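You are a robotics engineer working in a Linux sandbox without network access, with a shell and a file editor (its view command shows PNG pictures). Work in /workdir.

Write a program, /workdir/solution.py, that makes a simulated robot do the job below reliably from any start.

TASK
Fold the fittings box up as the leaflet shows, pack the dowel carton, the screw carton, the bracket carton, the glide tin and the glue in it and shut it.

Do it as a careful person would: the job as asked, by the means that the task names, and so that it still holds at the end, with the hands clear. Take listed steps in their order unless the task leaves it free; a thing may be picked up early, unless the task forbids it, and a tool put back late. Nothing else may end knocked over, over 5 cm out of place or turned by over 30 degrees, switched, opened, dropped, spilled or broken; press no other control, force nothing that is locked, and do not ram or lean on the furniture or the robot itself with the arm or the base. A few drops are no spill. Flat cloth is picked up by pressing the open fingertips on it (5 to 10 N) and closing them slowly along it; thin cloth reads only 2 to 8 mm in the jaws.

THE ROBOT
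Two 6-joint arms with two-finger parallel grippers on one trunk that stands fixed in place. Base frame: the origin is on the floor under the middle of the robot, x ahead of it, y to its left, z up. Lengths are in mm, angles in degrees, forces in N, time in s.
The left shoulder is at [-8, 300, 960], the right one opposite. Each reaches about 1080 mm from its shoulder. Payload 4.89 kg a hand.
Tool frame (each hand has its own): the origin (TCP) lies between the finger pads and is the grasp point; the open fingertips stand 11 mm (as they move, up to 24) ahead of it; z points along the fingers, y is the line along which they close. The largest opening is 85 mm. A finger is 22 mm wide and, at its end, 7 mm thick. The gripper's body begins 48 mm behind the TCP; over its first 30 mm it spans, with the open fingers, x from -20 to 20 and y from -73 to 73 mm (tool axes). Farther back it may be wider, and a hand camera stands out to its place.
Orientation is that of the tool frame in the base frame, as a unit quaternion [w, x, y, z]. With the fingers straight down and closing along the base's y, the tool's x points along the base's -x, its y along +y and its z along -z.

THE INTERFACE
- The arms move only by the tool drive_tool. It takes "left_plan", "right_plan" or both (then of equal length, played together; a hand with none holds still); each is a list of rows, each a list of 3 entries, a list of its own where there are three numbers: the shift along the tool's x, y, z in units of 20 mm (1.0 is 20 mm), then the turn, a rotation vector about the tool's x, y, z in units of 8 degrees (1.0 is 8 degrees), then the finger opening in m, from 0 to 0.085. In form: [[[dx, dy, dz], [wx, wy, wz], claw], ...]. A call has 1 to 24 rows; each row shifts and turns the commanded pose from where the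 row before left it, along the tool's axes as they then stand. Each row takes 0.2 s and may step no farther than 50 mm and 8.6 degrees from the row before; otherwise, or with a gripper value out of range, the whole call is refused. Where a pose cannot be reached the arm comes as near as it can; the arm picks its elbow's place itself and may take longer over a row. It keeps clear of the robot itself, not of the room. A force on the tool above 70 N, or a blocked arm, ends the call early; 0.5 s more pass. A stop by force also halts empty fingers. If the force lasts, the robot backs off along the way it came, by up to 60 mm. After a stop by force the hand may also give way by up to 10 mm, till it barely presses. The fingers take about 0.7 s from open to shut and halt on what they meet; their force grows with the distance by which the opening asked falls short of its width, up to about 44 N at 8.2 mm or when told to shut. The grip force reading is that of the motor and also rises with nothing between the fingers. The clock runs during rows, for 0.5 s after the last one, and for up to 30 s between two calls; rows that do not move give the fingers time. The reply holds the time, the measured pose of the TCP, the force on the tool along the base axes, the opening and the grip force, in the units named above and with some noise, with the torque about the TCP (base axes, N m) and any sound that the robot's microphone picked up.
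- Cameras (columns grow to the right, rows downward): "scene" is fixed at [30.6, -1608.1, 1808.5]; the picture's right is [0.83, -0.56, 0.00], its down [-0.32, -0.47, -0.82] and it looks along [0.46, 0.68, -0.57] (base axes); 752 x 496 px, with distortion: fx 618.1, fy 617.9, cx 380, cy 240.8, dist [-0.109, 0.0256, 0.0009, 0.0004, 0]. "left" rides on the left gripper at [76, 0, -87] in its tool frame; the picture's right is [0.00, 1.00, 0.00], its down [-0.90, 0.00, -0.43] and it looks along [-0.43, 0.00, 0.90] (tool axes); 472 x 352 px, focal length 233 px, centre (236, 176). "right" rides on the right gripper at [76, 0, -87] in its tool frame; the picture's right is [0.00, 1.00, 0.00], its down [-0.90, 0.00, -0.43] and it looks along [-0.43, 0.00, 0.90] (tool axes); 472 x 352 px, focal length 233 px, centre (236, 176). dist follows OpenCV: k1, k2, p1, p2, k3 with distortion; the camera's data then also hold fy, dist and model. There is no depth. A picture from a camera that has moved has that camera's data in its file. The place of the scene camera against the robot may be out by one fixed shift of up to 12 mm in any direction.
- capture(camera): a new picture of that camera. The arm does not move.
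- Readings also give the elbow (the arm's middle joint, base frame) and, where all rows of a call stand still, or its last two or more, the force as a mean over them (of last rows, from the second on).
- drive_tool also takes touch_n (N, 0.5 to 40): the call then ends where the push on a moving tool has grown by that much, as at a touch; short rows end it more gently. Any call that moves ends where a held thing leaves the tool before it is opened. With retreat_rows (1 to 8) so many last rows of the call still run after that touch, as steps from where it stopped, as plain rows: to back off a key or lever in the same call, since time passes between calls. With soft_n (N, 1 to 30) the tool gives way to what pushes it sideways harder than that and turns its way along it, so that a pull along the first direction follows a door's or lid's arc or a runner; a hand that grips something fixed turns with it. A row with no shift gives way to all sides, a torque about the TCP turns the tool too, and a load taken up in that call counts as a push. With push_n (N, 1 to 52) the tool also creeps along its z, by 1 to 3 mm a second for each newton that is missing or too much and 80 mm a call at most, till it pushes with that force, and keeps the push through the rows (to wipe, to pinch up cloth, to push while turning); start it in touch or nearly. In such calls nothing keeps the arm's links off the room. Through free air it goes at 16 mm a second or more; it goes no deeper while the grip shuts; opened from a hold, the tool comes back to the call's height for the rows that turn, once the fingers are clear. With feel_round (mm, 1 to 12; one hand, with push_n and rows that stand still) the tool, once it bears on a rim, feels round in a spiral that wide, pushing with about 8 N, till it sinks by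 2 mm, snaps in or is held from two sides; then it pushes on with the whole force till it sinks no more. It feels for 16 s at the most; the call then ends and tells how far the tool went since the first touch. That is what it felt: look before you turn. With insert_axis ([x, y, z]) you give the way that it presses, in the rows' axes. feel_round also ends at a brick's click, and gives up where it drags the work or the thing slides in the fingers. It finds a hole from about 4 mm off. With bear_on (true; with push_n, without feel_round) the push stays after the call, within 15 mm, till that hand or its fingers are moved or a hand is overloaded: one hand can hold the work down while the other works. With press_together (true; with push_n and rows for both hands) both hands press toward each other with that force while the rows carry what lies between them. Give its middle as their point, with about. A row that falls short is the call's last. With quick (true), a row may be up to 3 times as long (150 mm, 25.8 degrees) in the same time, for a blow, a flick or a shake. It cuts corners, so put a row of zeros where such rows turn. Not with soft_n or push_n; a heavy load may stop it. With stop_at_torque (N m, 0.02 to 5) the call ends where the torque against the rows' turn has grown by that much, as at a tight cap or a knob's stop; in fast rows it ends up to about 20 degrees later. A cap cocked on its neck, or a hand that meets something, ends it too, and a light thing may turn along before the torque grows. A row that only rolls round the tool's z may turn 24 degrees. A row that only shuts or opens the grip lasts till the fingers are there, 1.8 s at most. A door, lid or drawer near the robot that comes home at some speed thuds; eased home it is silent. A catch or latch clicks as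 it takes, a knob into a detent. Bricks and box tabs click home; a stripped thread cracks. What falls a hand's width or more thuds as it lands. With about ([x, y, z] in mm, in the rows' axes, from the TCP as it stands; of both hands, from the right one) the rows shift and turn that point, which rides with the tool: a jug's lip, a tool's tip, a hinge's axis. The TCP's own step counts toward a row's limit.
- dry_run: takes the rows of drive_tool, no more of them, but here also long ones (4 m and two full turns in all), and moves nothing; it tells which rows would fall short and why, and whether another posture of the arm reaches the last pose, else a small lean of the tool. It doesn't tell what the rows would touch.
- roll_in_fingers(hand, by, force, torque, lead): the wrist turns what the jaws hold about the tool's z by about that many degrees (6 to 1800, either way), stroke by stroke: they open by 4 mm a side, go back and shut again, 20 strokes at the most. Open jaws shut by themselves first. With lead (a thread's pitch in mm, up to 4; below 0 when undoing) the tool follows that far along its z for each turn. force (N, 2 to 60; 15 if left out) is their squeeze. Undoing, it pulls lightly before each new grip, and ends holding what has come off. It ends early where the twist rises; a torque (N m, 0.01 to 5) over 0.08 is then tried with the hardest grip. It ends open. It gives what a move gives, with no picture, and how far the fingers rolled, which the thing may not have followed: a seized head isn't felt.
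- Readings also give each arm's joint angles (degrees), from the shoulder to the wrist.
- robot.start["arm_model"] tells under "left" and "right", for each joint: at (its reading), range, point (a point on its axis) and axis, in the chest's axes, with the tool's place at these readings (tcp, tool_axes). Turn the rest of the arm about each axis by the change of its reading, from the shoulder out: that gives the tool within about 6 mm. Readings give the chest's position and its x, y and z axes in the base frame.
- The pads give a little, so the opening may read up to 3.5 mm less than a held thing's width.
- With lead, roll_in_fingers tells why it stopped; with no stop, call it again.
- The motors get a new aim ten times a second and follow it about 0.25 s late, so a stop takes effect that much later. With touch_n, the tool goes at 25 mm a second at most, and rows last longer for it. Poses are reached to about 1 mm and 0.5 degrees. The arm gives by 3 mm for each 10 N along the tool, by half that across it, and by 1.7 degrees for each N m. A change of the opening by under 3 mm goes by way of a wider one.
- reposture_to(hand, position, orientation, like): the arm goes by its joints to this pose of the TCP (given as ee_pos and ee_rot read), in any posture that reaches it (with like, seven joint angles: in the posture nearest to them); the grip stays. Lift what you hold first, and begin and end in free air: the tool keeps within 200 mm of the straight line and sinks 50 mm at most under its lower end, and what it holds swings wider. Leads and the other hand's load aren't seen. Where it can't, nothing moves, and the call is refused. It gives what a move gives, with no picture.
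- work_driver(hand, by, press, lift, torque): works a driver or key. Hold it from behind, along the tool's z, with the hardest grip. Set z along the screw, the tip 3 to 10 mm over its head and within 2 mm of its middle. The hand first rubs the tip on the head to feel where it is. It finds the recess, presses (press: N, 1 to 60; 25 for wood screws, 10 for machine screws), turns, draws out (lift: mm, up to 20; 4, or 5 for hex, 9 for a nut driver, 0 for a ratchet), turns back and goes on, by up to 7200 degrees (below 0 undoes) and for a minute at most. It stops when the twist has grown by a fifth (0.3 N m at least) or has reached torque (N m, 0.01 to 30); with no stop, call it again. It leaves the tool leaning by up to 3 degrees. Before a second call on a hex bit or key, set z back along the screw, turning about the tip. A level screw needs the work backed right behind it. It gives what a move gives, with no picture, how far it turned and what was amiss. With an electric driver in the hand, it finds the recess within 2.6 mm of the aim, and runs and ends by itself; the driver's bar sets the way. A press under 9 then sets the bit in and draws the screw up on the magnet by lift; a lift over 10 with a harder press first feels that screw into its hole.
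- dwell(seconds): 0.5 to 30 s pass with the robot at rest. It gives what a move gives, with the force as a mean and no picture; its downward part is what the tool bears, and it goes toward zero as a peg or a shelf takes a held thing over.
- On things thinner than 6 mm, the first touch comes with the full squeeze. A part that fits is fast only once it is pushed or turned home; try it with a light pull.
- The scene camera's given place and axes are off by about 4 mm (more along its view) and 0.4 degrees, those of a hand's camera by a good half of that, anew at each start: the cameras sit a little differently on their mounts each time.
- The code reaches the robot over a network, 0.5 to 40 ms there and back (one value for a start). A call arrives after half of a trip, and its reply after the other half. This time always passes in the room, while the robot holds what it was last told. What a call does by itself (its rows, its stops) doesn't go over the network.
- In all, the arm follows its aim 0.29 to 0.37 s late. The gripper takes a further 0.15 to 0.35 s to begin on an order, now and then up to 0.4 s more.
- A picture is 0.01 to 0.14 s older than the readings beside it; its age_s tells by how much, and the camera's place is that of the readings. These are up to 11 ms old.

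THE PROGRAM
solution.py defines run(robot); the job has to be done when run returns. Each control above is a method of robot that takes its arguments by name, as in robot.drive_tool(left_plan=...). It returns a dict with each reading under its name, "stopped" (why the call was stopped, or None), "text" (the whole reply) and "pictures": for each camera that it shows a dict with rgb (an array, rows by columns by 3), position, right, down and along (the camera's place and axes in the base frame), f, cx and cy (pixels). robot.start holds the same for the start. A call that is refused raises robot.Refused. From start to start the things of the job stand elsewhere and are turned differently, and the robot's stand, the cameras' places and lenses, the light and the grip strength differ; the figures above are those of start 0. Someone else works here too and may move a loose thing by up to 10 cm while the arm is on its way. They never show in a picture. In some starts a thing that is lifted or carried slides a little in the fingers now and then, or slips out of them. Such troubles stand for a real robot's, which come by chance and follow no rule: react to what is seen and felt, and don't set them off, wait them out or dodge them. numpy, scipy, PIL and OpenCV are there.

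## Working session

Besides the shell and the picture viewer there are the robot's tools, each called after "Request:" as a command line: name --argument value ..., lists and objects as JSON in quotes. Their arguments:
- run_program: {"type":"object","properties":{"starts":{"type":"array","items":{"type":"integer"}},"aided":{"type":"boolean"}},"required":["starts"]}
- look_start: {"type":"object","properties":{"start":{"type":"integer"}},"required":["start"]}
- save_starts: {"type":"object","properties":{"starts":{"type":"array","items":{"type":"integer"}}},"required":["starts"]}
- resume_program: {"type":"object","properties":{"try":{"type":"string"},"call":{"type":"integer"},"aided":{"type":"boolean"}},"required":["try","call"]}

Start 0 reads:
time: 0.0
left_ee_pos: [560.2, -18.8, 1056.6]
left_ee_rot: [0.0, 0.0, 1.0, 0.0]
left_wrist_force: [0.4, 0.2, 0.0]
left_torque: [-0.01, -0.01, -0.02]
left_grip_width: 85.0
left_grasp_force: 0.0
left_joint angles: [29.6, 22.6, 0.0, 75.2, 97.9, 90.0, 29.6]
left_elbow: [199.1, 333.1, 1351.7]
right_ee_pos: [471.9, -524.1, 1033.0]
right_ee_rot: [0.001, 0.0, 1.0, 0.0]
right_wrist_force: [-0.7, -0.3, -0.2]
right_torque: [-0.02, -0.03, 0.03]
right_grip_width: 85.2
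right_grasp_force: 0.1
right_joint angles: [-32.6, -10.2, 0.0, 115.5, 105.4, 90.0, -32.6]
right_elbow: [0.7, -374.0, 1378.1]
chest position: [-0.1, 0.0, 960.1]
chest axes: [[1.0, 0.0, 0.0], [0.0, 1.0, 0.0], [0.0, 0.0, 1.0]]
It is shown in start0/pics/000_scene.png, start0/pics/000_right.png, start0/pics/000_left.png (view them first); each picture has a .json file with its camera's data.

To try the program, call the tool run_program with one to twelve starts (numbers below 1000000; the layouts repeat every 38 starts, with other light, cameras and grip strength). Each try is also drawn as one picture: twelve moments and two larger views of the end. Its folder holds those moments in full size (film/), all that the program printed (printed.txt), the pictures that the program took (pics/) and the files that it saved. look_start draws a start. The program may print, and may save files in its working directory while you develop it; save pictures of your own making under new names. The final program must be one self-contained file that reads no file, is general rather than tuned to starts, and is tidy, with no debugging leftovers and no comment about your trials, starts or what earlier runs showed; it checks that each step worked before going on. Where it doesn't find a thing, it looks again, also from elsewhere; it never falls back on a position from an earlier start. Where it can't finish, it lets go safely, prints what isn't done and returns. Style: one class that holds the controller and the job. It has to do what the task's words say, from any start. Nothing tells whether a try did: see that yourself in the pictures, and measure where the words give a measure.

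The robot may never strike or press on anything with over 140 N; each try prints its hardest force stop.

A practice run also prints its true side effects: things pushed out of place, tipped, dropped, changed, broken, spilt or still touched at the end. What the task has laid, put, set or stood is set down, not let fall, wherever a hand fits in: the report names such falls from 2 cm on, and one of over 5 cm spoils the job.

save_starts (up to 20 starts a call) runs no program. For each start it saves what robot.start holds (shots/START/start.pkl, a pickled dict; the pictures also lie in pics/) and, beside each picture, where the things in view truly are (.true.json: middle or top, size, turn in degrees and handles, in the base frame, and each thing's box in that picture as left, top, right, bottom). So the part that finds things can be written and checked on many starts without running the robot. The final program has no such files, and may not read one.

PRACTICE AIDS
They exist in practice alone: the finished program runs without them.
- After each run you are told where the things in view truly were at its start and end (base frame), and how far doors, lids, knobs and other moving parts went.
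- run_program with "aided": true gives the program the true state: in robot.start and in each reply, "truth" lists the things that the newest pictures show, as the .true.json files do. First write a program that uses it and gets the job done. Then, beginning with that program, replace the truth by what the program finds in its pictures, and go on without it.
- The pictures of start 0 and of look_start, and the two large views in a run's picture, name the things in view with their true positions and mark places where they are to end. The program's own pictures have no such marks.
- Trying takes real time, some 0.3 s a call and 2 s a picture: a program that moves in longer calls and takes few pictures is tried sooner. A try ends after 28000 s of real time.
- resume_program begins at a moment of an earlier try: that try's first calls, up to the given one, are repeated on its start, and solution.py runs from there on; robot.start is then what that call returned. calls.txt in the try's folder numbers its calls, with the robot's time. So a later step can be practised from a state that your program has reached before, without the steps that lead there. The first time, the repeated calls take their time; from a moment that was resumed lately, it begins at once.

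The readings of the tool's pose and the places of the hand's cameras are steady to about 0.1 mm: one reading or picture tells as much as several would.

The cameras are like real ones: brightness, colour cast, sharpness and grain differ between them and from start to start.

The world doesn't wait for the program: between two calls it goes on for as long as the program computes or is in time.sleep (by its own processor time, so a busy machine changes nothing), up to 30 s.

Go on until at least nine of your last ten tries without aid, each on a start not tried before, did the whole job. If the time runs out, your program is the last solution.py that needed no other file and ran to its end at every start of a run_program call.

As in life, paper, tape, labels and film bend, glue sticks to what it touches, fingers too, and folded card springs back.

```bash
cd /workdir; ls -laR . | head -50; cat start0/pics/*.json; nproc; free -g; python3 -c "import cv2, numpy, scipy; print(cv2.__version__, numpy.__version__, scipy.__version__)"
```

```text
.:
total 16
drwxr-xr-x  4 agent agent 4096 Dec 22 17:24 .
drwxr-xr-x 22 root  root  4096 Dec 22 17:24 ..
drwxr-xr-x  2 agent agent 4096 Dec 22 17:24 pics
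drwxr-xr-x  3 agent agent 4096 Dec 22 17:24 start0

./pics:
total 8
drwxr-xr-x 2 agent agent 4096 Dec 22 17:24 .
drwxr-xr-x 4 agent agent 4096 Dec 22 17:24 ..

./start0:
total 12
drwxr-xr-x 3 agent agent 4096 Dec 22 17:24 .
drwxr-xr-x 4 agent agent 4096 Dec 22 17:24 ..
drwxr-xr-x 2 agent agent 4096 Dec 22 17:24 pics

./start0/pics:
total 872
drwxr-xr-x 2 agent agent   4096 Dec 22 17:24 .
drwxr-xr-x 3 agent agent   4096 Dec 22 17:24 ..
-rw-r--r-- 1 agent agent    191 Jan  1  1970 000_left.json
-rw-r--r-- 1 agent agent 205738 Jan  1  1970 000_left.png
-rw-r--r-- 1 agent agent    194 Jan  1  1970 000_right.json
-rw-r--r-- 1 agent agent 197974 Jan  1  1970 000_right.png
-rw-r--r-- 1 agent agent    274 Jan  1  1970 000_scene.json
-rw-r--r-- 1 agent agent 460717 Jan  1  1970 000_scene.png
{"position": [484.5, -18.1, 1143.3], "right": [-0.0011, 1.0, -0.0001], "down": [0.903, 0.001, 0.4296], "along": [0.4296, 0.0004, -0.903], "f": 233.3, "cx": 236.0, "cy": 176.0, "age_s": 0.036}{"position": [395.7, -523.8, 1119.7], "right": [-0.0009, 1.0, -0.0003], "down": [0.9027, 0.0009, 0.4304], "along": [0.4304, 0.0001, -0.9027], "f": 233.3, "cx": 236.0, "cy": 176.0, "age_s": 0.03}{"position": [30.6, -1608.1, 1808.5], "right": [0.8257, -0.5641, 0.0], "down": [-0.3213, -0.4703, -0.8219], "along": [0.4636, 0.6787, -0.5696], "f": 618.1, "cx": 380.0, "cy": 240.8, "fy": 617.9, "dist": [-0.109, 0.0256, 0.0009, 0.0004, 0], "model": "radial", "age_s": 0.036}2
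               total        used        free      shared  buff/cache   available
Mem:               3           0           3           0           0           3
Swap:              0           0           0
4.12.0 2.3.5 1.16.1
```

View /workdir/start0/pics/000_scene.png

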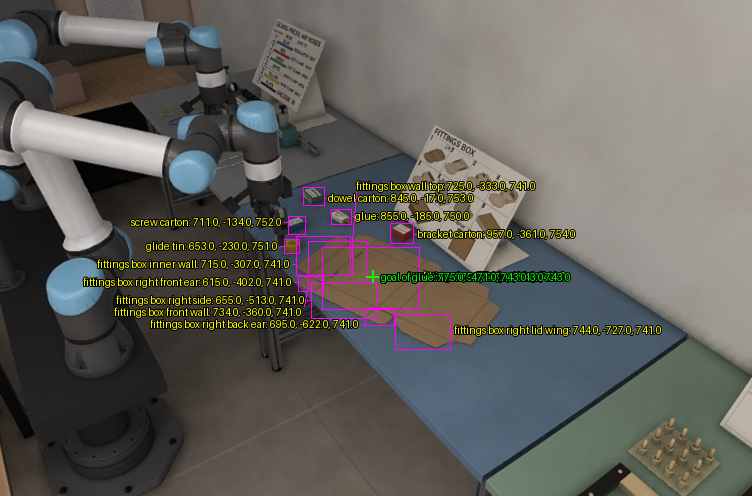

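View /workdir/start0/pics/000_right.png

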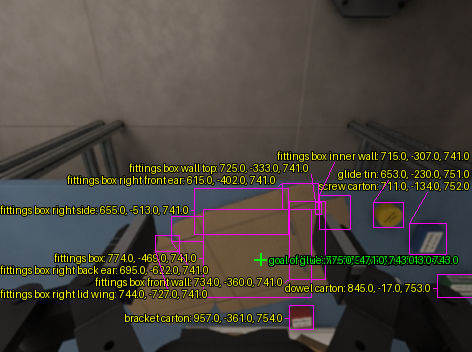

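View /workdir/start0/pics/000_left.png

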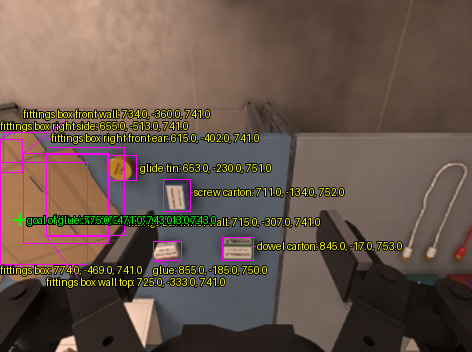

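Request:
save_starts --starts '[0,1,2,3,4,5,6,7,8,9,10,11,12,13,14,15,16,17,18,19]'

```text
shots/0: start.pkl, pics/000_scene.true.json, pics/000_right.true.json, pics/000_left.true.json
shots/1: start.pkl, pics/000_scene.true.json, pics/000_right.true.json, pics/000_left.true.json
shots/2: start.pkl, pics/000_scene.true.json, pics/000_right.true.json, pics/000_left.true.json
shots/3: start.pkl, pics/000_scene.true.json, pics/000_right.true.json, pics/000_left.true.json
shots/4: start.pkl, pics/000_scene.true.json, pics/000_right.true.json, pics/000_left.true.json
shots/5: start.pkl, pics/000_scene.true.json, pics/000_right.true.json, pics/000_left.true.json
shots/6: start.pkl, pics/000_scene.true.json, pics/000_right.true.json, pics/000_left.true.json
shots/7: start.pkl, pics/000_scene.true.json, pics/000_right.true.json, pics/000_left.true.json
shots/8: start.pkl, pics/000_scene.true.json, pics/000_right.true.json, pics/000_left.true.json
shots/9: start.pkl, pics/000_scene.true.json, pics/000_right.true.json, pics/000_left.true.json
shots/10: start.pkl, pics/000_scene.true.json, pics/000_right.true.json, pics/000_left.true.json
shots/11: start.pkl, pics/000_scene.true.json, pics/000_right.true.json, pics/000_left.true.json
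shots/12: start.pkl, pics/000_scene.true.json, pics/000_right.true.json, pics/000_left.true.json
shots/13: start.pkl, pics/000_scene.true.json, pics/000_right.true.json, pics/000_left.true.json
shots/14: start.pkl, pics/000_scene.true.json, pics/000_right.true.json, pics/000_left.true.json
shots/15: start.pkl, pics/000_scene.true.json, pics/000_right.true.json, pics/000_left.true.json
shots/16: start.pkl, pics/000_scene.true.json, pics/000_right.true.json, pics/000_left.true.json
shots/17: start.pkl, pics/000_scene.true.json, pics/000_right.true.json, pics/000_left.true.json
shots/18: start.pkl, pics/000_scene.true.json, pics/000_right.true.json, pics/000_left.true.json
shots/19: start.pkl, pics/000_scene.true.json, pics/000_right.true.json, pics/000_left.true.json
```

Request:
save_starts --starts '[20,21,22,23,24,25,26,27,28,29,30,31,32,33,34,35,36,37]'

```text
shots/20: start.pkl, pics/000_scene.true.json, pics/000_right.true.json, pics/000_left.true.json
shots/21: start.pkl, pics/000_scene.true.json, pics/000_right.true.json, pics/000_left.true.json
shots/22: start.pkl, pics/000_scene.true.json, pics/000_right.true.json, pics/000_left.true.json
shots/23: start.pkl, pics/000_scene.true.json, pics/000_right.true.json, pics/000_left.true.json
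shots/24: start.pkl, pics/000_scene.true.json, pics/000_right.true.json, pics/000_left.true.json
shots/25: start.pkl, pics/000_scene.true.json, pics/000_right.true.json, pics/000_left.true.json
shots/26: start.pkl, pics/000_scene.true.json, pics/000_right.true.json, pics/000_left.true.json
shots/27: start.pkl, pics/000_scene.true.json, pics/000_right.true.json, pics/000_left.true.json
shots/28: start.pkl, pics/000_scene.true.json, pics/000_right.true.json, pics/000_left.true.json
shots/29: start.pkl, pics/000_scene.true.json, pics/000_right.true.json, pics/000_left.true.json
shots/30: start.pkl, pics/000_scene.true.json, pics/000_right.true.json, pics/000_left.true.json
shots/31: start.pkl, pics/000_scene.true.json, pics/000_right.true.json, pics/000_left.true.json
shots/32: start.pkl, pics/000_scene.true.json, pics/000_right.true.json, pics/000_left.true.json
shots/33: start.pkl, pics/000_scene.true.json, pics/000_right.true.json, pics/000_left.true.json
shots/34: start.pkl, pics/000_scene.true.json, pics/000_right.true.json, pics/000_left.true.json
shots/35: start.pkl, pics/000_scene.true.json, pics/000_right.true.json, pics/000_left.true.json
shots/36: start.pkl, pics/000_scene.true.json, pics/000_right.true.json, pics/000_left.true.json
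shots/37: start.pkl, pics/000_scene.true.json, pics/000_right.true.json, pics/000_left.true.json
```

```bash
cd /workdir; ls -R shots/0; cat shots/0/pics/000_scene.true.json; echo; python3 -c "
import pickle
s=pickle.load(open('shots/0/start.pkl','rb'))
for k,v in s.items():
    if k=='pictures':
        for c,p in v.items(): print(c,{a:(b if a!='rgb' else b.shape) for a,b in p.items()})
    else: print(k,v)
"
```

```text
shots/0:
pics
start.pkl

shots/0/pics:
000_left.json
000_left.png
000_left.true.json
000_right.json
000_right.png
000_right.true.json
000_scene.json
000_scene.png
000_scene.true.json
{"time_s": 0.0, "things": [{"name": "fittings box", "centre": [774.0, -469.0, 741.0], "size": [203.0, 183.0, 3.0], "yaw": -160.0, "tilt": 0, "foot_top_z": [740.0, 743.0], "box": [322, 247, 419, 309]}, {"name": "dowel carton", "centre": [845.0, -17.0, 753.0], "size": [66.0, 44.0, 26.0], "yaw": -91.0, "tilt": 0, "foot_top_z": [740.0, 766.0], "box": [303, 187, 324, 205]}, {"name": "fittings box inside", "top": [775.0, -471.0, 743.0], "size": [176.0, 146.0], "yaw": -160.0}, {"name": "screw carton", "centre": [711.0, -134.0, 752.0], "size": [58.0, 40.0, 24.0], "yaw": -179.0, "tilt": 0, "foot_top_z": [740.0, 764.0], "box": [288, 216, 305, 234]}, {"name": "bracket carton", "centre": [957.0, -361.0, 754.0], "size": [50.0, 44.0, 28.0], "yaw": 101.0, "tilt": 0, "foot_top_z": [740.0, 768.0], "box": [390, 223, 413, 243]}, {"name": "glide tin", "centre": [653.0, -230.0, 751.0], "size": [43.0, 43.0, 22.0], "yaw": -30.0, "tilt": 0, "foot_top_z": [740.0, 762.0], "box": [284, 239, 299, 253]}, {"name": "glue", "centre": [855.0, -185.0, 750.0], "size": [80.0, 34.0, 20.0], "yaw": -80.0, "tilt": 0, "foot_top_z": [740.0, 760.0], "box": [331, 209, 351, 224]}, {"name": "fittings box right side",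 "centre": [655.0, -513.0, 741.0], "moves": "turns", "axis": [-0.34, 0.94, 0.0], "pivot": [679.0, -504.0, 741.0], "now": 0.0, "shut_open": [90.0, 0.0], "box": [311, 283, 376, 318]}, {"name": "fittings box right front ear", "centre": [615.0, -402.0, 741.0], "handles": [[611.0, -379.0, 741.0]], "moves": "turns", "axis": [0.94, 0.34, 0.0], "pivot": [624.0, -430.0, 741.0], "now": -0.0, "shut_open": [90.0, 0.0], "box": [298, 276, 323, 291]}, {"name": "fittings box right back ear", "centre": [695.0, -622.0, 741.0], "handles": [[707.0, -641.0, 741.0]], "moves": "turns", "axis": [-0.94, -0.34, 0.0], "pivot": [685.0, -596.0, 741.0], "now": 0.0, "shut_open": [90.0, 0.0], "box": [365, 308, 394, 325]}, {"name": "fittings box front wall", "centre": [734.0, -360.0, 741.0], "moves": "turns", "axis": [0.94, 0.34, 0.0], "pivot": [743.0, -383.0, 741.0], "now": -0.0, "shut_open": [90.0, 0.0], "box": [308, 241, 366, 283]}, {"name": "fittings box wall top", "centre": [725.0, -333.0, 741.0], "moves": "turns", "axis": [0.94, 0.34, 0.0], "pivot": [726.0, -336.0, 741.0], "now": -0.0, "shut_open": [90.0, 0.0], "box": [308, 241, 352, 275]}, {"name": "fittings box inner wall", "centre": [715.0, -307.0, 741.0], "handles": [[709.0, -291.0, 741.0]], "moves": "turns", "axis": [0.94, 0.34, 0.0], "pivot": [723.0, -330.0, 741.0], "now": -0.0, "shut_open": [90.0, 0.0], "box": [296, 236, 350, 275]}, {"name": "fittings box right lid wing", "centre": [744.0, -727.0, 741.0], "handles": [[734.0, -743.0, 741.0]], "moves": "turns", "axis": [-0.34, 0.94, 0.0], "pivot": [761.0, -717.0, 741.0], "now": 0.0, "shut_open": [90.0, 0.0], "box": [395, 315, 450, 349]}]}
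stopped None
text time: 0.0
left_ee_pos: [560.2, -18.8, 1056.6]
left_ee_rot: [0.0, 0.0, 1.0, 0.0]
left_wrist_force: [0.4, 0.2, 0.0]
left_torque: [-0.01, -0.01, -0.02]
left_grip_width: 85.0
left_grasp_force: 0.0
left_joint angles: [29.6, 22.6, 0.0, 75.2, 97.9, 90.0, 29.6]
left_elbow: [199.1, 333.1, 1351.7]
right_ee_pos: [471.9, -524.1, 1033.0]
right_ee_rot: [0.001, 0.0, 1.0, 0.0]
right_wrist_force: [-0.7, -0.3, -0.2]
right_torque: [-0.02, -0.03, 0.03]
right_grip_width: 85.2
right_grasp_force: 0.1
right_joint angles: [-32.6, -10.2, 0.0, 115.5, 105.4, 90.0, -32.6]
right_elbow: [0.7, -374.0, 1378.1]
chest position: [-0.1, 0.0, 960.1]
chest axes: [[1.0, 0.0, 0.0], [0.0, 1.0, 0.0], [0.0, 0.0, 1.0]]
time 0.0
left_ee_pos [560.2, -18.8, 1056.6]
left_ee_rot [0.0, 0.0, 1.0, 0.0]
left_wrist_force [0.4, 0.2, 0.0]
left_torque [-0.01, -0.01, -0.02]
left_grip_width 85.0
left_grasp_force 0.0
left_joint angles [29.6, 22.6, 0.0, 75.2, 97.9, 90.0, 29.6]
left_elbow [199.1, 333.1, 1351.7]
right_ee_pos [471.9, -524.1, 1033.0]
right_ee_rot [0.001, 0.0, 1.0, 0.0]
right_wrist_force [-0.7, -0.3, -0.2]
right_torque [-0.02, -0.03, 0.03]
right_grip_width 85.2
right_grasp_force 0.1
right_joint angles [-32.6, -10.2, 0.0, 115.5, 105.4, 90.0, -32.6]
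right_elbow [0.7, -374.0, 1378.1]
chest position [-0.1, 0.0, 960.1]
chest axes [[1.0, 0.0, 0.0], [0.0, 1.0, 0.0], [0.0, 0.0, 1.0]]
scene {'position': array([   30.6, -1608.1,  1808.5]), 'right': array([ 0.8257, -0.5641,  0.    ]), 'down': array([-0.3213, -0.4703, -0.8219]), 'along': array([ 0.4636,  0.6787, -0.5696]), 'f': 618.1, 'cx': 380.0, 'cy': 240.8, 'fy': 617.9, 'dist': array([-0.109 ,  0.0256,  0.0009,  0.0004,  0.    ]), 'model': 'radial', 'age_s': 0.036, 'rgb': (496, 752, 3)}
right {'position': array([ 395.7, -523.8, 1119.7]), 'right': array([-9.e-04,  1.e+00, -3.e-04]), 'down': array([9.027e-01, 9.000e-04, 4.304e-01]), 'along': array([ 4.304e-01,  1.000e-04, -9.027e-01]), 'f': 233.3, 'cx': 236.0, 'cy': 176.0, 'age_s': 0.03, 'rgb': (352, 472, 3)}
left {'position': array([ 484.5,  -18.1, 1143.3]), 'right': array([-1.1e-03,  1.0e+00, -1.0e-04]), 'down': array([0.903 , 0.001 , 0.4296]), 'along': array([ 4.296e-01,  4.000e-04, -9.030e-01]), 'f': 233.3, 'cx': 236.0, 'cy': 176.0, 'age_s': 0.036, 'rgb': (352, 472, 3)}
arm_model {'left': {'at': [29.64, 22.62, 0.0, 75.24, 97.86, 90.0, 29.64], 'range': [[-170.0, 170.0], [-95.0, 112.0], [0.0, 0.0], [2.0, 164.0], [-66.0, 273.0], [-170.0, 170.0], [-175.0, 175.0]], 'point': [[60.0, 420.0, 0.0], [-8.3, 300.1, 0.0], [-8.3, 300.1, 0.0], [198.6, 333.0, 392.3], [536.1, 141.0, 338.7], [473.3, 30.6, 338.7], [560.2, -18.9, 238.7]], 'axis': [[0.0, 0.0, -1.0], [0.4946, 0.8691, 0.0], [0.0, 0.0, 0.0], [0.4946, 0.8691, 0.0], [-0.4946, -0.8691, 0.0], [0.8691, -0.4946, 0.0], [0.0, 0.0001, 1.0]], 'slides': [False, False, False, False, False, False, False], 'tcp': [560.2, -18.9, 96.6], 'tool_axes': [[-1.0, 0.0, 0.0], [0.0, 1.0, -0.0001], [0.0, -0.0001, -1.0]]}, 'right': {'at': [-32.58, -10.2, 0.0, 115.5, 105.35, 89.98, -32.56], 'range': [[-170.0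, 170.0], [-95.0, 112.0], [0.0, 0.0], [2.0, 164.0], [-66.0, 273.0], [-170.0, 170.0], [-175.0, 175.0]], 'point': [[60.0, -420.0, 0.0], [134.3, -303.7, 0.0], [134.3, -303.7, 0.0], [0.4, -373.6, 418.3], [319.0, -577.2, 314.8], [387.4, -470.2, 314.8], [471.7, -524.0, 214.9]], 'axis': [[0.0, 0.0, 1.0], [0.5384, 0.8427, 0.0], [0.0, 0.0, 0.0], [0.5384, 0.8427, 0.0], [-0.5384, -0.8427, 0.0], [-0.8427, 0.5384, -0.0009], [0.0009, -0.0001, -1.0]], 'slides': [False, False, False, False, False, False, False], 'tcp': [471.9, -524.0, 72.9], 'tool_axes': [[-1.0, 0.0002, -0.0009], [0.0002, 1.0, -0.0001], [0.0009, -0.0001, -1.0]]}}
```

```bash
cd /workdir; mkdir -p v; python3 -c "
import pickle, numpy as np, cv2, json
ims=[]
for i in range(38):
    s=pickle.load(open(f'shots/{i}/start.pkl','rb'))
    im=s['pictures']['scene']['rgb'][:,:,::-1].copy()
    cv2.putText(im,str(i),(10,30),0,1,(0,255,255),2)
    ims.append(im)
for k in range(0,36,6):
    g=np.vstack([np.hstack(ims[k+j*2:k+j*2+2]) for j in range(3)])
    cv2.imwrite(f'v/sc{k}.png',g)
for i in range(38):
    t=json.load(open(f'shots/{i}/pics/000_scene.true.json'))['things']
    d={x['name']:x for x in t}
    b=d.get('fittings box'); ins=d.get('fittings box inside')
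    s=pickle.load(open(f'shots/{i}/start.pkl','rb'))
    print(i,b['centre'],b['size'],b['yaw'],ins and ins['size'], s['chest position'], [(n[:3],d[n]['centre'][:2],d[n]['size'],d[n]['yaw']) for n in ['dowel carton','screw carton','bracket carton','glide tin','glue'] if n in d])
"
```

```text
0 [774.0, -469.0, 741.0] [203.0, 183.0, 3.0] -160.0 [176.0, 146.0] [-0.1, 0.0, 960.1] [('dow', [845.0, -17.0], [66.0, 44.0, 26.0], -91.0), ('scr', [711.0, -134.0], [58.0, 40.0, 24.0], -179.0), ('bra', [957.0, -361.0], [50.0, 44.0, 28.0], 101.0), ('gli', [653.0, -230.0], [43.0, 43.0, 22.0], -30.0), ('glu', [855.0, -185.0], [80.0, 34.0, 20.0], -80.0)]
1 [801.0, -495.0, 741.0] [203.0, 183.0, 3.0] 177.0 [176.0, 146.0] [-0.1, -0.1, 959.9] [('dow', [856.0, -195.0], [66.0, 44.0, 26.0], 115.0), ('scr', [718.0, -131.0], [58.0, 40.0, 24.0], -51.0), ('bra', [955.0, -277.0], [50.0, 44.0, 28.0], -73.0), ('gli', [617.0, -146.0], [43.0, 43.0, 22.0], 143.0), ('glu', [808.0, -23.0], [80.0, 34.0, 20.0], 81.0)]
2 [830.0, -399.0, 741.0] [203.0, 183.0, 3.0] 148.0 [176.0, 146.0] [0.1, -0.0, 960.1] [('dow', [720.0, -210.0], [66.0, 44.0, 26.0], 131.0), ('scr', [819.0, -130.0], [58.0, 40.0, 24.0], -99.0), ('bra', [974.0, -163.0], [50.0, 44.0, 28.0], 157.0), ('gli', [748.0, -54.0], [43.0, 43.0, 22.0], -90.0), ('glu', [1009.0, -27.0], [80.0, 34.0, 20.0], 149.0)]
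3 [771.0, -492.0, 741.0] [203.0, 183.0, 3.0] -170.0 [176.0, 146.0] [0.1, 0.1, 959.9] [('dow', [692.0, -233.0], [66.0, 44.0, 26.0], -157.0), ('scr', [747.0, -105.0], [58.0, 40.0, 24.0], -28.0), ('bra', [673.0, -70.0], [50.0, 44.0, 28.0], -88.0), ('gli', [945.0, -214.0], [43.0, 43.0, 22.0], -142.0), ('glu', [827.0, -212.0], [80.0, 34.0, 20.0], -48.0)]
4 [815.0, -472.0, 741.0] [203.0, 183.0, 3.0] -165.0 [176.0, 146.0] [-0.0, -0.1, 959.9] [('dow', [764.0, 6.0], [66.0, 44.0, 26.0], -15.0), ('scr', [815.0, -163.0], [58.0, 40.0, 24.0], -146.0), ('bra', [985.0, -146.0], [50.0, 44.0, 28.0], -32.0), ('gli', [705.0, -84.0], [43.0, 43.0, 22.0], 179.0), ('glu', [858.0, 37.0], [80.0, 34.0, 20.0], 124.0)]
5 [734.0, -492.0, 741.0] [203.0, 183.0, 3.0] 169.0 [176.0, 146.0] [0.0, 0.0, 960.2] [('dow', [902.0, -64.0], [66.0, 44.0, 26.0], 155.0), ('scr', [929.0, -295.0], [58.0, 40.0, 24.0], 86.0), ('bra', [641.0, -213.0], [50.0, 44.0, 28.0], -77.0), ('gli', [721.0, -235.0], [43.0, 43.0, 22.0], -130.0), ('glu', [870.0, -169.0], [80.0, 34.0, 20.0], -8.0)]
6 [834.0, -543.0, 741.0] [203.0, 183.0, 3.0] -170.0 [176.0, 146.0] [-0.2, -0.0, 959.9] [('dow', [693.0, -199.0], [66.0, 44.0, 26.0], 45.0), ('scr', [850.0, -279.0], [58.0, 40.0, 24.0], -94.0), ('bra', [927.0, -234.0], [50.0, 44.0, 28.0], 148.0), ('gli', [882.0, -113.0], [43.0, 43.0, 22.0], 69.0), ('glu', [699.0, -86.0], [80.0, 34.0, 20.0], 7.0)]
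7 [780.0, -492.0, 741.0] [203.0, 183.0, 3.0] 137.0 [176.0, 146.0] [-0.1, -0.0, 959.8] [('dow', [684.0, -115.0], [66.0, 44.0, 26.0], -67.0), ('scr', [821.0, -226.0], [58.0, 40.0, 24.0], -163.0), ('bra', [779.0, -118.0], [50.0, 44.0, 28.0], -66.0), ('gli', [677.0, -245.0], [43.0, 43.0, 22.0], -106.0), ('glu', [868.0, -129.0], [80.0, 34.0, 20.0], 114.0)]
8 [849.0, -490.0, 741.0] [203.0, 183.0, 3.0] 162.0 [176.0, 146.0] [-0.2, -0.1, 960.0] [('dow', [733.0, -230.0], [66.0, 44.0, 26.0], 144.0), ('scr', [705.0, -123.0], [58.0, 40.0, 24.0], 174.0), ('bra', [1020.0, -236.0], [50.0, 44.0, 28.0], 108.0), ('gli', [973.0, -98.0], [43.0, 43.0, 22.0], 32.0), ('glu', [879.0, -175.0], [80.0, 34.0, 20.0], 138.0)]
9 [828.0, -539.0, 741.0] [203.0, 183.0, 3.0] 176.0 [176.0, 146.0] [-0.1, 0.1, 960.3] [('dow', [762.0, -268.0], [66.0, 44.0, 26.0], 20.0), ('scr', [849.0, -176.0], [58.0, 40.0, 24.0], 38.0), ('bra', [743.0, -62.0], [50.0, 44.0, 28.0], -106.0), ('gli', [670.0, -264.0], [43.0, 43.0, 22.0], -165.0), ('glu', [641.0, -123.0], [80.0, 34.0, 20.0], -85.0)]
10 [769.0, -367.0, 741.0] [203.0, 183.0, 3.0] 175.0 [176.0, 146.0] [0.1, -0.0, 959.9] [('dow', [642.0, -113.0], [66.0, 44.0, 26.0], 96.0), ('scr', [662.0, -17.0], [58.0, 40.0, 24.0], 71.0), ('bra', [939.0, -176.0], [50.0, 44.0, 28.0], 30.0), ('gli', [781.0, -107.0], [43.0, 43.0, 22.0], 172.0), ('glu', [837.0, -16.0], [80.0, 34.0, 20.0], -42.0)]
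11 [755.0, -424.0, 741.0] [203.0, 183.0, 3.0] 179.0 [176.0, 146.0] [0.0, -0.2, 960.0] [('dow', [743.0, -80.0], [66.0, 44.0, 26.0], 62.0), ('scr', [938.0, -193.0], [58.0, 40.0, 24.0], 59.0), ('bra', [667.0, -173.0], [50.0, 44.0, 28.0], 140.0), ('gli', [966.0, -284.0], [43.0, 43.0, 22.0], -18.0), ('glu', [806.0, -163.0], [80.0, 34.0, 20.0], -174.0)]
12 [819.0, -539.0, 741.0] [203.0, 183.0, 3.0] -177.0 [176.0, 146.0] [-0.0, -0.0, 959.9] [('dow', [769.0, -120.0], [66.0, 44.0, 26.0], -67.0), ('scr', [873.0, -182.0], [58.0, 40.0, 24.0], -31.0), ('bra', [884.0, -264.0], [50.0, 44.0, 28.0], -46.0), ('gli', [666.0, -85.0], [43.0, 43.0, 22.0], 101.0), ('glu', [762.0, -200.0], [80.0, 34.0, 20.0], -170.0)]
13 [790.0, -487.0, 741.0] [203.0, 183.0, 3.0] -165.0 [176.0, 146.0] [-0.1, -0.3, 959.9] [('dow', [855.0, -157.0], [66.0, 44.0, 26.0], -83.0), ('scr', [914.0, -21.0], [58.0, 40.0, 24.0], 47.0), ('bra', [938.0, -134.0], [50.0, 44.0, 28.0], -9.0), ('gli', [757.0, -228.0], [43.0, 43.0, 22.0], -36.0), ('glu', [732.0, -93.0], [80.0, 34.0, 20.0], 175.0)]
14 [831.0, -537.0, 741.0] [203.0, 183.0, 3.0] 175.0 [176.0, 146.0] [0.1, -0.1, 960.2] [('dow', [707.0, -324.0], [66.0, 44.0, 26.0], 111.0), ('scr', [772.0, -101.0], [58.0, 40.0, 24.0], 86.0), ('bra', [947.0, -286.0], [50.0, 44.0, 28.0], -13.0), ('gli', [653.0, -164.0], [43.0, 43.0, 22.0], -7.0), ('glu', [790.0, -184.0], [80.0, 34.0, 20.0], 8.0)]
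15 [797.0, -535.0, 741.0] [203.0, 183.0, 3.0] -178.0 [176.0, 146.0] [-0.0, 0.0, 960.1] [('dow', [644.0, -175.0], [66.0, 44.0, 26.0], 153.0), ('scr', [820.0, -42.0], [58.0, 40.0, 24.0], 38.0), ('bra', [957.0, -310.0], [50.0, 44.0, 28.0], -103.0), ('gli', [736.0, -215.0], [43.0, 43.0, 22.0], 127.0), ('glu', [738.0, -42.0], [80.0, 34.0, 20.0], -88.0)]
16 [750.0, -541.0, 741.0] [203.0, 183.0, 3.0] 178.0 [176.0, 146.0] [0.1, -0.1, 959.9] [('dow', [777.0, -216.0], [66.0, 44.0, 26.0], 115.0), ('scr', [752.0, -69.0], [58.0, 40.0, 24.0], -86.0), ('bra', [902.0, -209.0], [50.0, 44.0, 28.0], 178.0), ('gli', [652.0, -128.0], [43.0, 43.0, 22.0], 94.0), ('glu', [835.0, -114.0], [80.0, 34.0, 20.0], -95.0)]
17 [818.0, -433.0, 741.0] [203.0, 183.0, 3.0] -168.0 [176.0, 146.0] [0.1, 0.1, 959.9] [('dow', [1012.0, -89.0], [66.0, 44.0, 26.0], 159.0), ('scr', [907.0, 43.0], [58.0, 40.0, 24.0], 43.0), ('bra', [790.0, -144.0], [50.0, 44.0, 28.0], -63.0), ('gli', [789.0, -57.0], [43.0, 43.0, 22.0], -58.0), ('glu', [879.0, -161.0], [80.0, 34.0, 20.0], -164.0)]
18 [808.0, -472.0, 741.0] [203.0, 183.0, 3.0] 164.0 [176.0, 146.0] [-0.0, -0.0, 960.1] [('dow', [743.0, -26.0], [66.0, 44.0, 26.0], 62.0), ('scr', [687.0, -174.0], [58.0, 40.0, 24.0], -69.0), ('bra', [912.0, -66.0], [50.0, 44.0, 28.0], 20.0), ('gli', [792.0, -187.0], [43.0, 43.0, 22.0], 102.0), ('glu', [839.0, -39.0], [80.0, 34.0, 20.0], 105.0)]
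19 [834.0, -530.0, 741.0] [203.0, 183.0, 3.0] -168.0 [176.0, 146.0] [0.0, 0.1, 960.0] [('dow', [669.0, -225.0], [66.0, 44.0, 26.0], -133.0), ('scr', [793.0, -239.0], [58.0, 40.0, 24.0], -112.0), ('bra', [774.0, -134.0], [50.0, 44.0, 28.0], -35.0), ('gli', [887.0, -258.0], [43.0, 43.0, 22.0], 123.0), ('glu', [809.0, -14.0], [80.0, 34.0, 20.0], -33.0)]
20 [848.0, -437.0, 741.0] [203.0, 183.0, 3.0] 179.0 [176.0, 146.0] [-0.1, 0.1, 960.1] [('dow', [752.0, -182.0], [66.0, 44.0, 26.0], -90.0), ('scr', [834.0, -166.0], [58.0, 40.0, 24.0], 42.0), ('bra', [971.0, -152.0], [50.0, 44.0, 28.0], 23.0), ('gli', [777.0, -75.0], [43.0, 43.0, 22.0], -146.0), ('glu', [865.0, -40.0], [80.0, 34.0, 20.0], 50.0)]
21 [845.0, -482.0, 741.0] [203.0, 183.0, 3.0] 156.0 [176.0, 146.0] [0.1, -0.0, 959.9] [('dow', [775.0, -120.0], [66.0, 44.0, 26.0], 91.0), ('scr', [874.0, -66.0], [58.0, 40.0, 24.0], 122.0), ('bra', [746.0, 18.0], [50.0, 44.0, 28.0], 172.0), ('gli', [701.0, -227.0], [43.0, 43.0, 22.0], -44.0), ('glu', [869.0, -196.0], [80.0, 34.0, 20.0], 159.0)]
22 [778.0, -465.0, 741.0] [203.0, 183.0, 3.0] -162.0 [176.0, 146.0] [0.0, -0.0, 959.9] [('dow', [678.0, -221.0], [66.0, 44.0, 26.0], 44.0), ('scr', [892.0, -201.0], [58.0, 40.0, 24.0], 79.0), ('bra', [790.0, -201.0], [50.0, 44.0, 28.0], -9.0), ('gli', [740.0, -73.0], [43.0, 43.0, 22.0], 175.0), ('glu', [816.0, -102.0], [80.0, 34.0, 20.0], 51.0)]
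23 [845.0, -383.0, 741.0] [203.0, 183.0, 3.0] 178.0 [176.0, 146.0] [-0.1, 0.1, 960.1] [('dow', [911.0, -103.0], [66.0, 44.0, 26.0], -77.0), ('scr', [636.0, -255.0], [58.0, 40.0, 24.0], -102.0), ('bra', [674.0, -149.0], [50.0, 44.0, 28.0], 94.0), ('gli', [797.0, -25.0], [43.0, 43.0, 22.0], 136.0), ('glu', [793.0, -141.0], [80.0, 34.0, 20.0], -7.0)]
24 [810.0, -505.0, 741.0] [203.0, 183.0, 3.0] 161.0 [176.0, 146.0] [-0.0, -0.1, 960.0] [('dow', [732.0, -168.0], [66.0, 44.0, 26.0], 15.0), ('scr', [887.0, -254.0], [58.0, 40.0, 24.0], 15.0), ('bra', [827.0, -26.0], [50.0, 44.0, 28.0], -44.0), ('gli', [688.0, -81.0], [43.0, 43.0, 22.0], -85.0), ('glu', [915.0, -174.0], [80.0, 34.0, 20.0], -24.0)]
25 [851.0, -481.0, 741.0] [203.0, 183.0, 3.0] 163.0 [176.0, 146.0] [0.1, 0.1, 960.0] [('dow', [723.0, -254.0], [66.0, 44.0, 26.0], -68.0), ('scr', [897.0, -232.0], [58.0, 40.0, 24.0], -1.0), ('bra', [731.0, -34.0], [50.0, 44.0, 28.0], -27.0), ('gli', [981.0, -203.0], [43.0, 43.0, 22.0], 63.0), ('glu', [936.0, -102.0], [80.0, 34.0, 20.0], 66.0)]
26 [790.0, -547.0, 741.0] [203.0, 183.0, 3.0] 179.0 [176.0, 146.0] [0.0, -0.0, 960.0] [('dow', [715.0, -188.0], [66.0, 44.0, 26.0], 64.0), ('scr', [871.0, -25.0], [58.0, 40.0, 24.0], -30.0), ('bra', [651.0, -311.0], [50.0, 44.0, 28.0], 123.0), ('gli', [870.0, -257.0], [43.0, 43.0, 22.0], 142.0), ('glu', [978.0, -243.0], [80.0, 34.0, 20.0], -176.0)]
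27 [817.0, -477.0, 741.0] [203.0, 183.0, 3.0] -172.0 [176.0, 146.0] [0.1, 0.1, 960.0] [('dow', [699.0, -26.0], [66.0, 44.0, 26.0], 65.0), ('scr', [1053.0, -190.0], [58.0, 40.0, 24.0], -174.0), ('bra', [911.0, -185.0], [50.0, 44.0, 28.0], -43.0), ('gli', [797.0, -28.0], [43.0, 43.0, 22.0], -133.0), ('glu', [787.0, -131.0], [80.0, 34.0, 20.0], 42.0)]
28 [827.0, -449.0, 741.0] [203.0, 183.0, 3.0] 149.0 [176.0, 146.0] [0.2, 0.1, 960.1] [('dow', [688.0, -199.0], [66.0, 44.0, 26.0], 64.0), ('scr', [911.0, 12.0], [58.0, 40.0, 24.0], -43.0), ('bra', [676.0, -27.0], [50.0, 44.0, 28.0], -179.0), ('gli', [734.0, -108.0], [43.0, 43.0, 22.0], -118.0), ('glu', [964.0, -129.0], [80.0, 34.0, 20.0], 132.0)]
29 [827.0, -504.0, 741.0] [203.0, 183.0, 3.0] 172.0 [176.0, 146.0] [-0.1, 0.1, 959.9] [('dow', [828.0, -230.0], [66.0, 44.0, 26.0], -46.0), ('scr', [924.0, -150.0], [58.0, 40.0, 24.0], -41.0), ('bra', [1002.0, -12.0], [50.0, 44.0, 28.0], 17.0), ('gli', [698.0, -260.0], [43.0, 43.0, 22.0], -95.0), ('glu', [927.0, -245.0], [80.0, 34.0, 20.0], 100.0)]
30 [735.0, -515.0, 741.0] [203.0, 183.0, 3.0] 170.0 [176.0, 146.0] [0.1, -0.0, 960.1] [('dow', [800.0, -246.0], [66.0, 44.0, 26.0], 178.0), ('scr', [903.0, -226.0], [58.0, 40.0, 24.0], -84.0), ('bra', [932.0, -102.0], [50.0, 44.0, 28.0], -114.0), ('gli', [677.0, -184.0], [43.0, 43.0, 22.0], 15.0), ('glu', [698.0, -82.0], [80.0, 34.0, 20.0], 108.0)]
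31 [793.0, -421.0, 741.0] [203.0, 183.0, 3.0] -178.0 [176.0, 146.0] [0.2, 0.0, 960.0] [('dow', [805.0, -151.0], [66.0, 44.0, 26.0], 5.0), ('scr', [767.0, -42.0], [58.0, 40.0, 24.0], -97.0), ('bra', [892.0, -169.0], [50.0, 44.0, 28.0], 87.0), ('gli', [722.0, -145.0], [43.0, 43.0, 22.0], -125.0), ('glu', [868.0, 4.0], [80.0, 34.0, 20.0], -119.0)]
32 [824.0, -485.0, 741.0] [203.0, 183.0, 3.0] 161.0 [176.0, 146.0] [-0.0, 0.1, 959.9] [('dow', [717.0, 36.0], [66.0, 44.0, 26.0], -2.0), ('scr', [830.0, -165.0], [58.0, 40.0, 24.0], 158.0), ('bra', [673.0, -300.0], [50.0, 44.0, 28.0], 166.0), ('gli', [671.0, -71.0], [43.0, 43.0, 22.0], 54.0), ('glu', [949.0, -207.0], [80.0, 34.0, 20.0], 24.0)]
33 [820.0, -471.0, 741.0] [203.0, 183.0, 3.0] 176.0 [176.0, 146.0] [0.0, 0.1, 959.9] [('dow', [755.0, 9.0], [66.0, 44.0, 26.0], -141.0), ('scr', [708.0, -143.0], [58.0, 40.0, 24.0], 33.0), ('bra', [930.0, -182.0], [50.0, 44.0, 28.0], 151.0), ('gli', [806.0, -97.0], [43.0, 43.0, 22.0], 69.0), ('glu', [807.0, -200.0], [80.0, 34.0, 20.0], -152.0)]
34 [870.0, -522.0, 741.0] [203.0, 183.0, 3.0] 143.0 [176.0, 146.0] [-0.1, 0.0, 959.9] [('dow', [756.0, -162.0], [66.0, 44.0, 26.0], -120.0), ('scr', [661.0, -149.0], [58.0, 40.0, 24.0], -40.0), ('bra', [803.0, -21.0], [50.0, 44.0, 28.0], -94.0), ('gli', [778.0, -270.0], [43.0, 43.0, 22.0], 4.0), ('glu', [944.0, -157.0], [80.0, 34.0, 20.0], 30.0)]
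35 [748.0, -511.0, 741.0] [203.0, 183.0, 3.0] -160.0 [176.0, 146.0] [-0.1, -0.1, 960.1] [('dow', [801.0, -140.0], [66.0, 44.0, 26.0], -141.0), ('scr', [732.0, -222.0], [58.0, 40.0, 24.0], -172.0), ('bra', [813.0, -258.0], [50.0, 44.0, 28.0], -23.0), ('gli', [691.0, -147.0], [43.0, 43.0, 22.0], 126.0), ('glu', [922.0, -281.0], [80.0, 34.0, 20.0], -165.0)]
36 [813.0, -457.0, 741.0] [203.0, 183.0, 3.0] 179.0 [176.0, 146.0] [0.0, 0.2, 960.1] [('dow', [745.0, -66.0], [66.0, 44.0, 26.0], -71.0), ('scr', [766.0, 13.0], [58.0, 40.0, 24.0], 173.0), ('bra', [963.0, -215.0], [50.0, 44.0, 28.0], 31.0), ('gli', [853.0, -78.0], [43.0, 43.0, 22.0], -142.0), ('glu', [958.0, -40.0], [80.0, 34.0, 20.0], 114.0)]
37 [798.0, -472.0, 741.0] [203.0, 183.0, 3.0] 176.0 [176.0, 146.0] [0.0, -0.3, 959.9] [('dow', [661.0, -229.0], [66.0, 44.0, 26.0], -95.0), ('scr', [850.0, -130.0], [58.0, 40.0, 24.0], 75.0), ('bra', [923.0, -197.0], [50.0, 44.0, 28.0], 176.0), ('gli', [662.0, -157.0], [43.0, 43.0, 22.0], -87.0), ('glu', [755.0, -149.0], [80.0, 34.0, 20.0], -159.0)]
```

View /workdir/v/sc0.png

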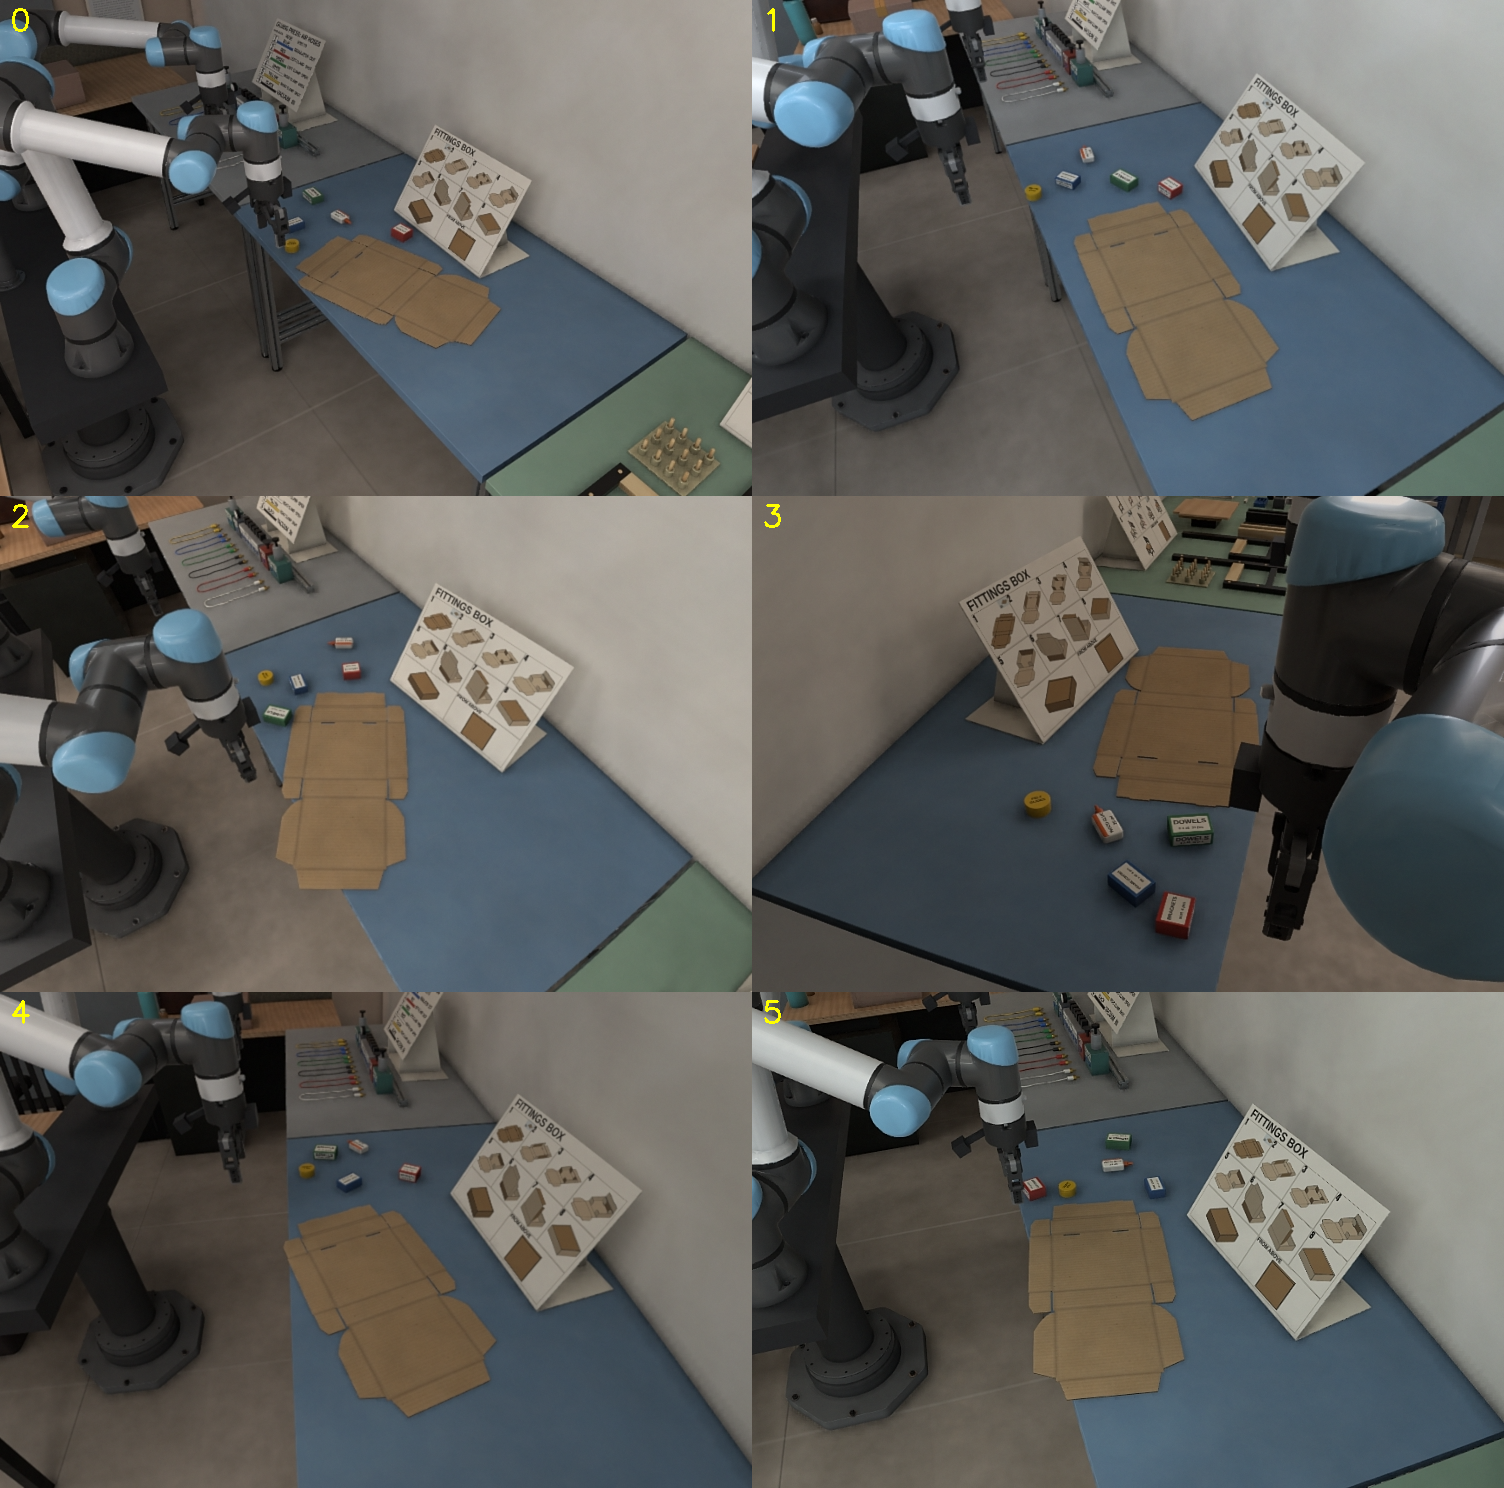

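```bash
cd /workdir; python3 -c "
import json, numpy as np, collections
acc=collections.defaultdict(list)
for i in range(38):
  al={}
  for c in ['scene','left','right']:
    for x in json.load(open(f'shots/{i}/pics/000_{c}.true.json'))['things']: al[x['name']]=x
  b=al['fittings box']; a=np.radians(b['yaw']); R=np.array([[np.cos(a),-np.sin(a),0],[np.sin(a),np.cos(a),0],[0,0,1]])
  c=np.array(al['fittings box inside']['top'])
  for n,x in al.items():
    r={}
    for k in ['centre','pivot','top']:
      if k in x: r[k]=R.T@(np.array(x[k])-c)
    if 'axis' in x: r['axis']=R.T@np.array(x['axis'])
    if 'handles' in x: r['h']=R.T@(np.array(x['handles'][0])-c)
    if 'shut_open' in x: r['so']=np.array(x['shut_open'])
    acc[n].append(r)
for n,l in acc.items():
  print(n,len(l),{k:(np.round(np.mean([r[k] for r in l if k in r],0),1).tolist()) for k in l[0]})
"
```

```text
fittings box 38 {'centre': [0.2, -1.7, -2.0]}
dowel carton 38 {'centre': [68.1, -311.0, 10.0]}
fittings box inside 38 {'top': [0.0, 0.0, 0.0]}
screw carton 38 {'centre': [11.6, -327.6, 9.0]}
bracket carton 38 {'centre': [-9.5, -299.8, 11.0]}
glide tin 38 {'centre': [63.6, -309.8, 8.0]}
glue 38 {'centre': [-10.5, -355.1, 7.0]}
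fittings box right side 38 {'centre': [126.9, -1.6, -2.0], 'pivot': [101.6, -1.7, -2.0], 'axis': [-0.0, -1.0, 0.0], 'so': [90.0, 0.0]}
fittings box right front ear 36 {'centre': [126.8, -119.3, -2.0], 'pivot': [127.4, -89.8, -2.0], 'axis': [-1.0, -0.0, 0.0], 'h': [122.4, -141.9, -2.0], 'so': [90.0, 0.0]}
fittings box right back ear 38 {'centre': [126.5, 114.6, -2.0], 'pivot': [127.3, 86.5, -2.0], 'axis': [1.0, -0.0, 0.0], 'h': [122.2, 136.0, -2.0], 'so': [90.0, 0.0]}
fittings box front wall 26 {'centre': [0.2, -118.6, -2.0], 'pivot': [0.2, -93.3, -2.0], 'axis': [-1.0, 0.0, 0.0], 'so': [90.0, 0.0]}
fittings box wall top 23 {'centre': [0.1, -147.0, -2.0], 'pivot': [0.2, -143.3, -2.0], 'axis': [-1.0, -0.0, 0.0], 'so': [90.0, 0.0]}
fittings box inner wall 20 {'centre': [0.2, -174.8, -2.0], 'pivot': [0.2, -150.1, -2.0], 'axis': [-1.0, -0.0, 0.0], 'h': [0.3, -191.4, -2.0], 'so': [90.0, 0.0]}
fittings box right lid wing 27 {'centre': [116.7, 229.8, -2.0], 'pivot': [97.2, 226.5, -2.0], 'axis': [-0.0, -1.0, 0.0], 'h': [131.0, 241.3, -2.0], 'so': [90.0, 0.0]}
fittings box lid 17 {'centre': [0.3, 226.6, -2.0], 'pivot': [0.2, 139.9, -2.0], 'axis': [1.0, -0.0, 0.0], 'so': [90.0, 0.0]}
fittings box back wall 27 {'centre': [0.1, 115.1, -2.0], 'pivot': [0.0, 89.9, -2.0], 'axis': [1.0, -0.0, 0.0], 'so': [90.0, 0.0]}
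fittings box lid flap 6 {'centre': [0.3, 333.6, -2.0], 'pivot': [0.1, 312.8, -2.0], 'axis': [1.0, -0.0, 0.0], 'h': [0.4, 346.9, -2.0], 'so': [90.0, 0.0]}
fittings box left lid wing 1 {'centre': [-117.5, 229.6, -2.0], 'pivot': [-97.9, 226.5, -2.0], 'axis': [-0.0, 1.0, 0.0], 'h': [-131.6, 240.8, -2.0], 'so': [90.0, 0.0]}
fittings box left back ear 2 {'centre': [-126.9, 114.5, -2.0], 'pivot': [-127.4, 86.8, -2.0], 'axis': [1.0, 0.0, 0.0], 'h': [-116.5, 135.9, -2.0], 'so': [90.0, 0.0]}
fittings box left front ear 4 {'centre': [-125.9, -119.9, -2.0], 'pivot': [-127.0, -90.6, -2.0], 'axis': [-1.0, -0.0, 0.0], 'h': [-115.6, -142.4, -2.0], 'so': [90.0, 0.0]}
fittings box left side 1 {'centre': [-125.9, -2.5, -2.0], 'pivot': [-101.2, -2.9, -2.0], 'axis': [-0.0, 1.0, 0.0], 'so': [90.0, 0.0]}
```

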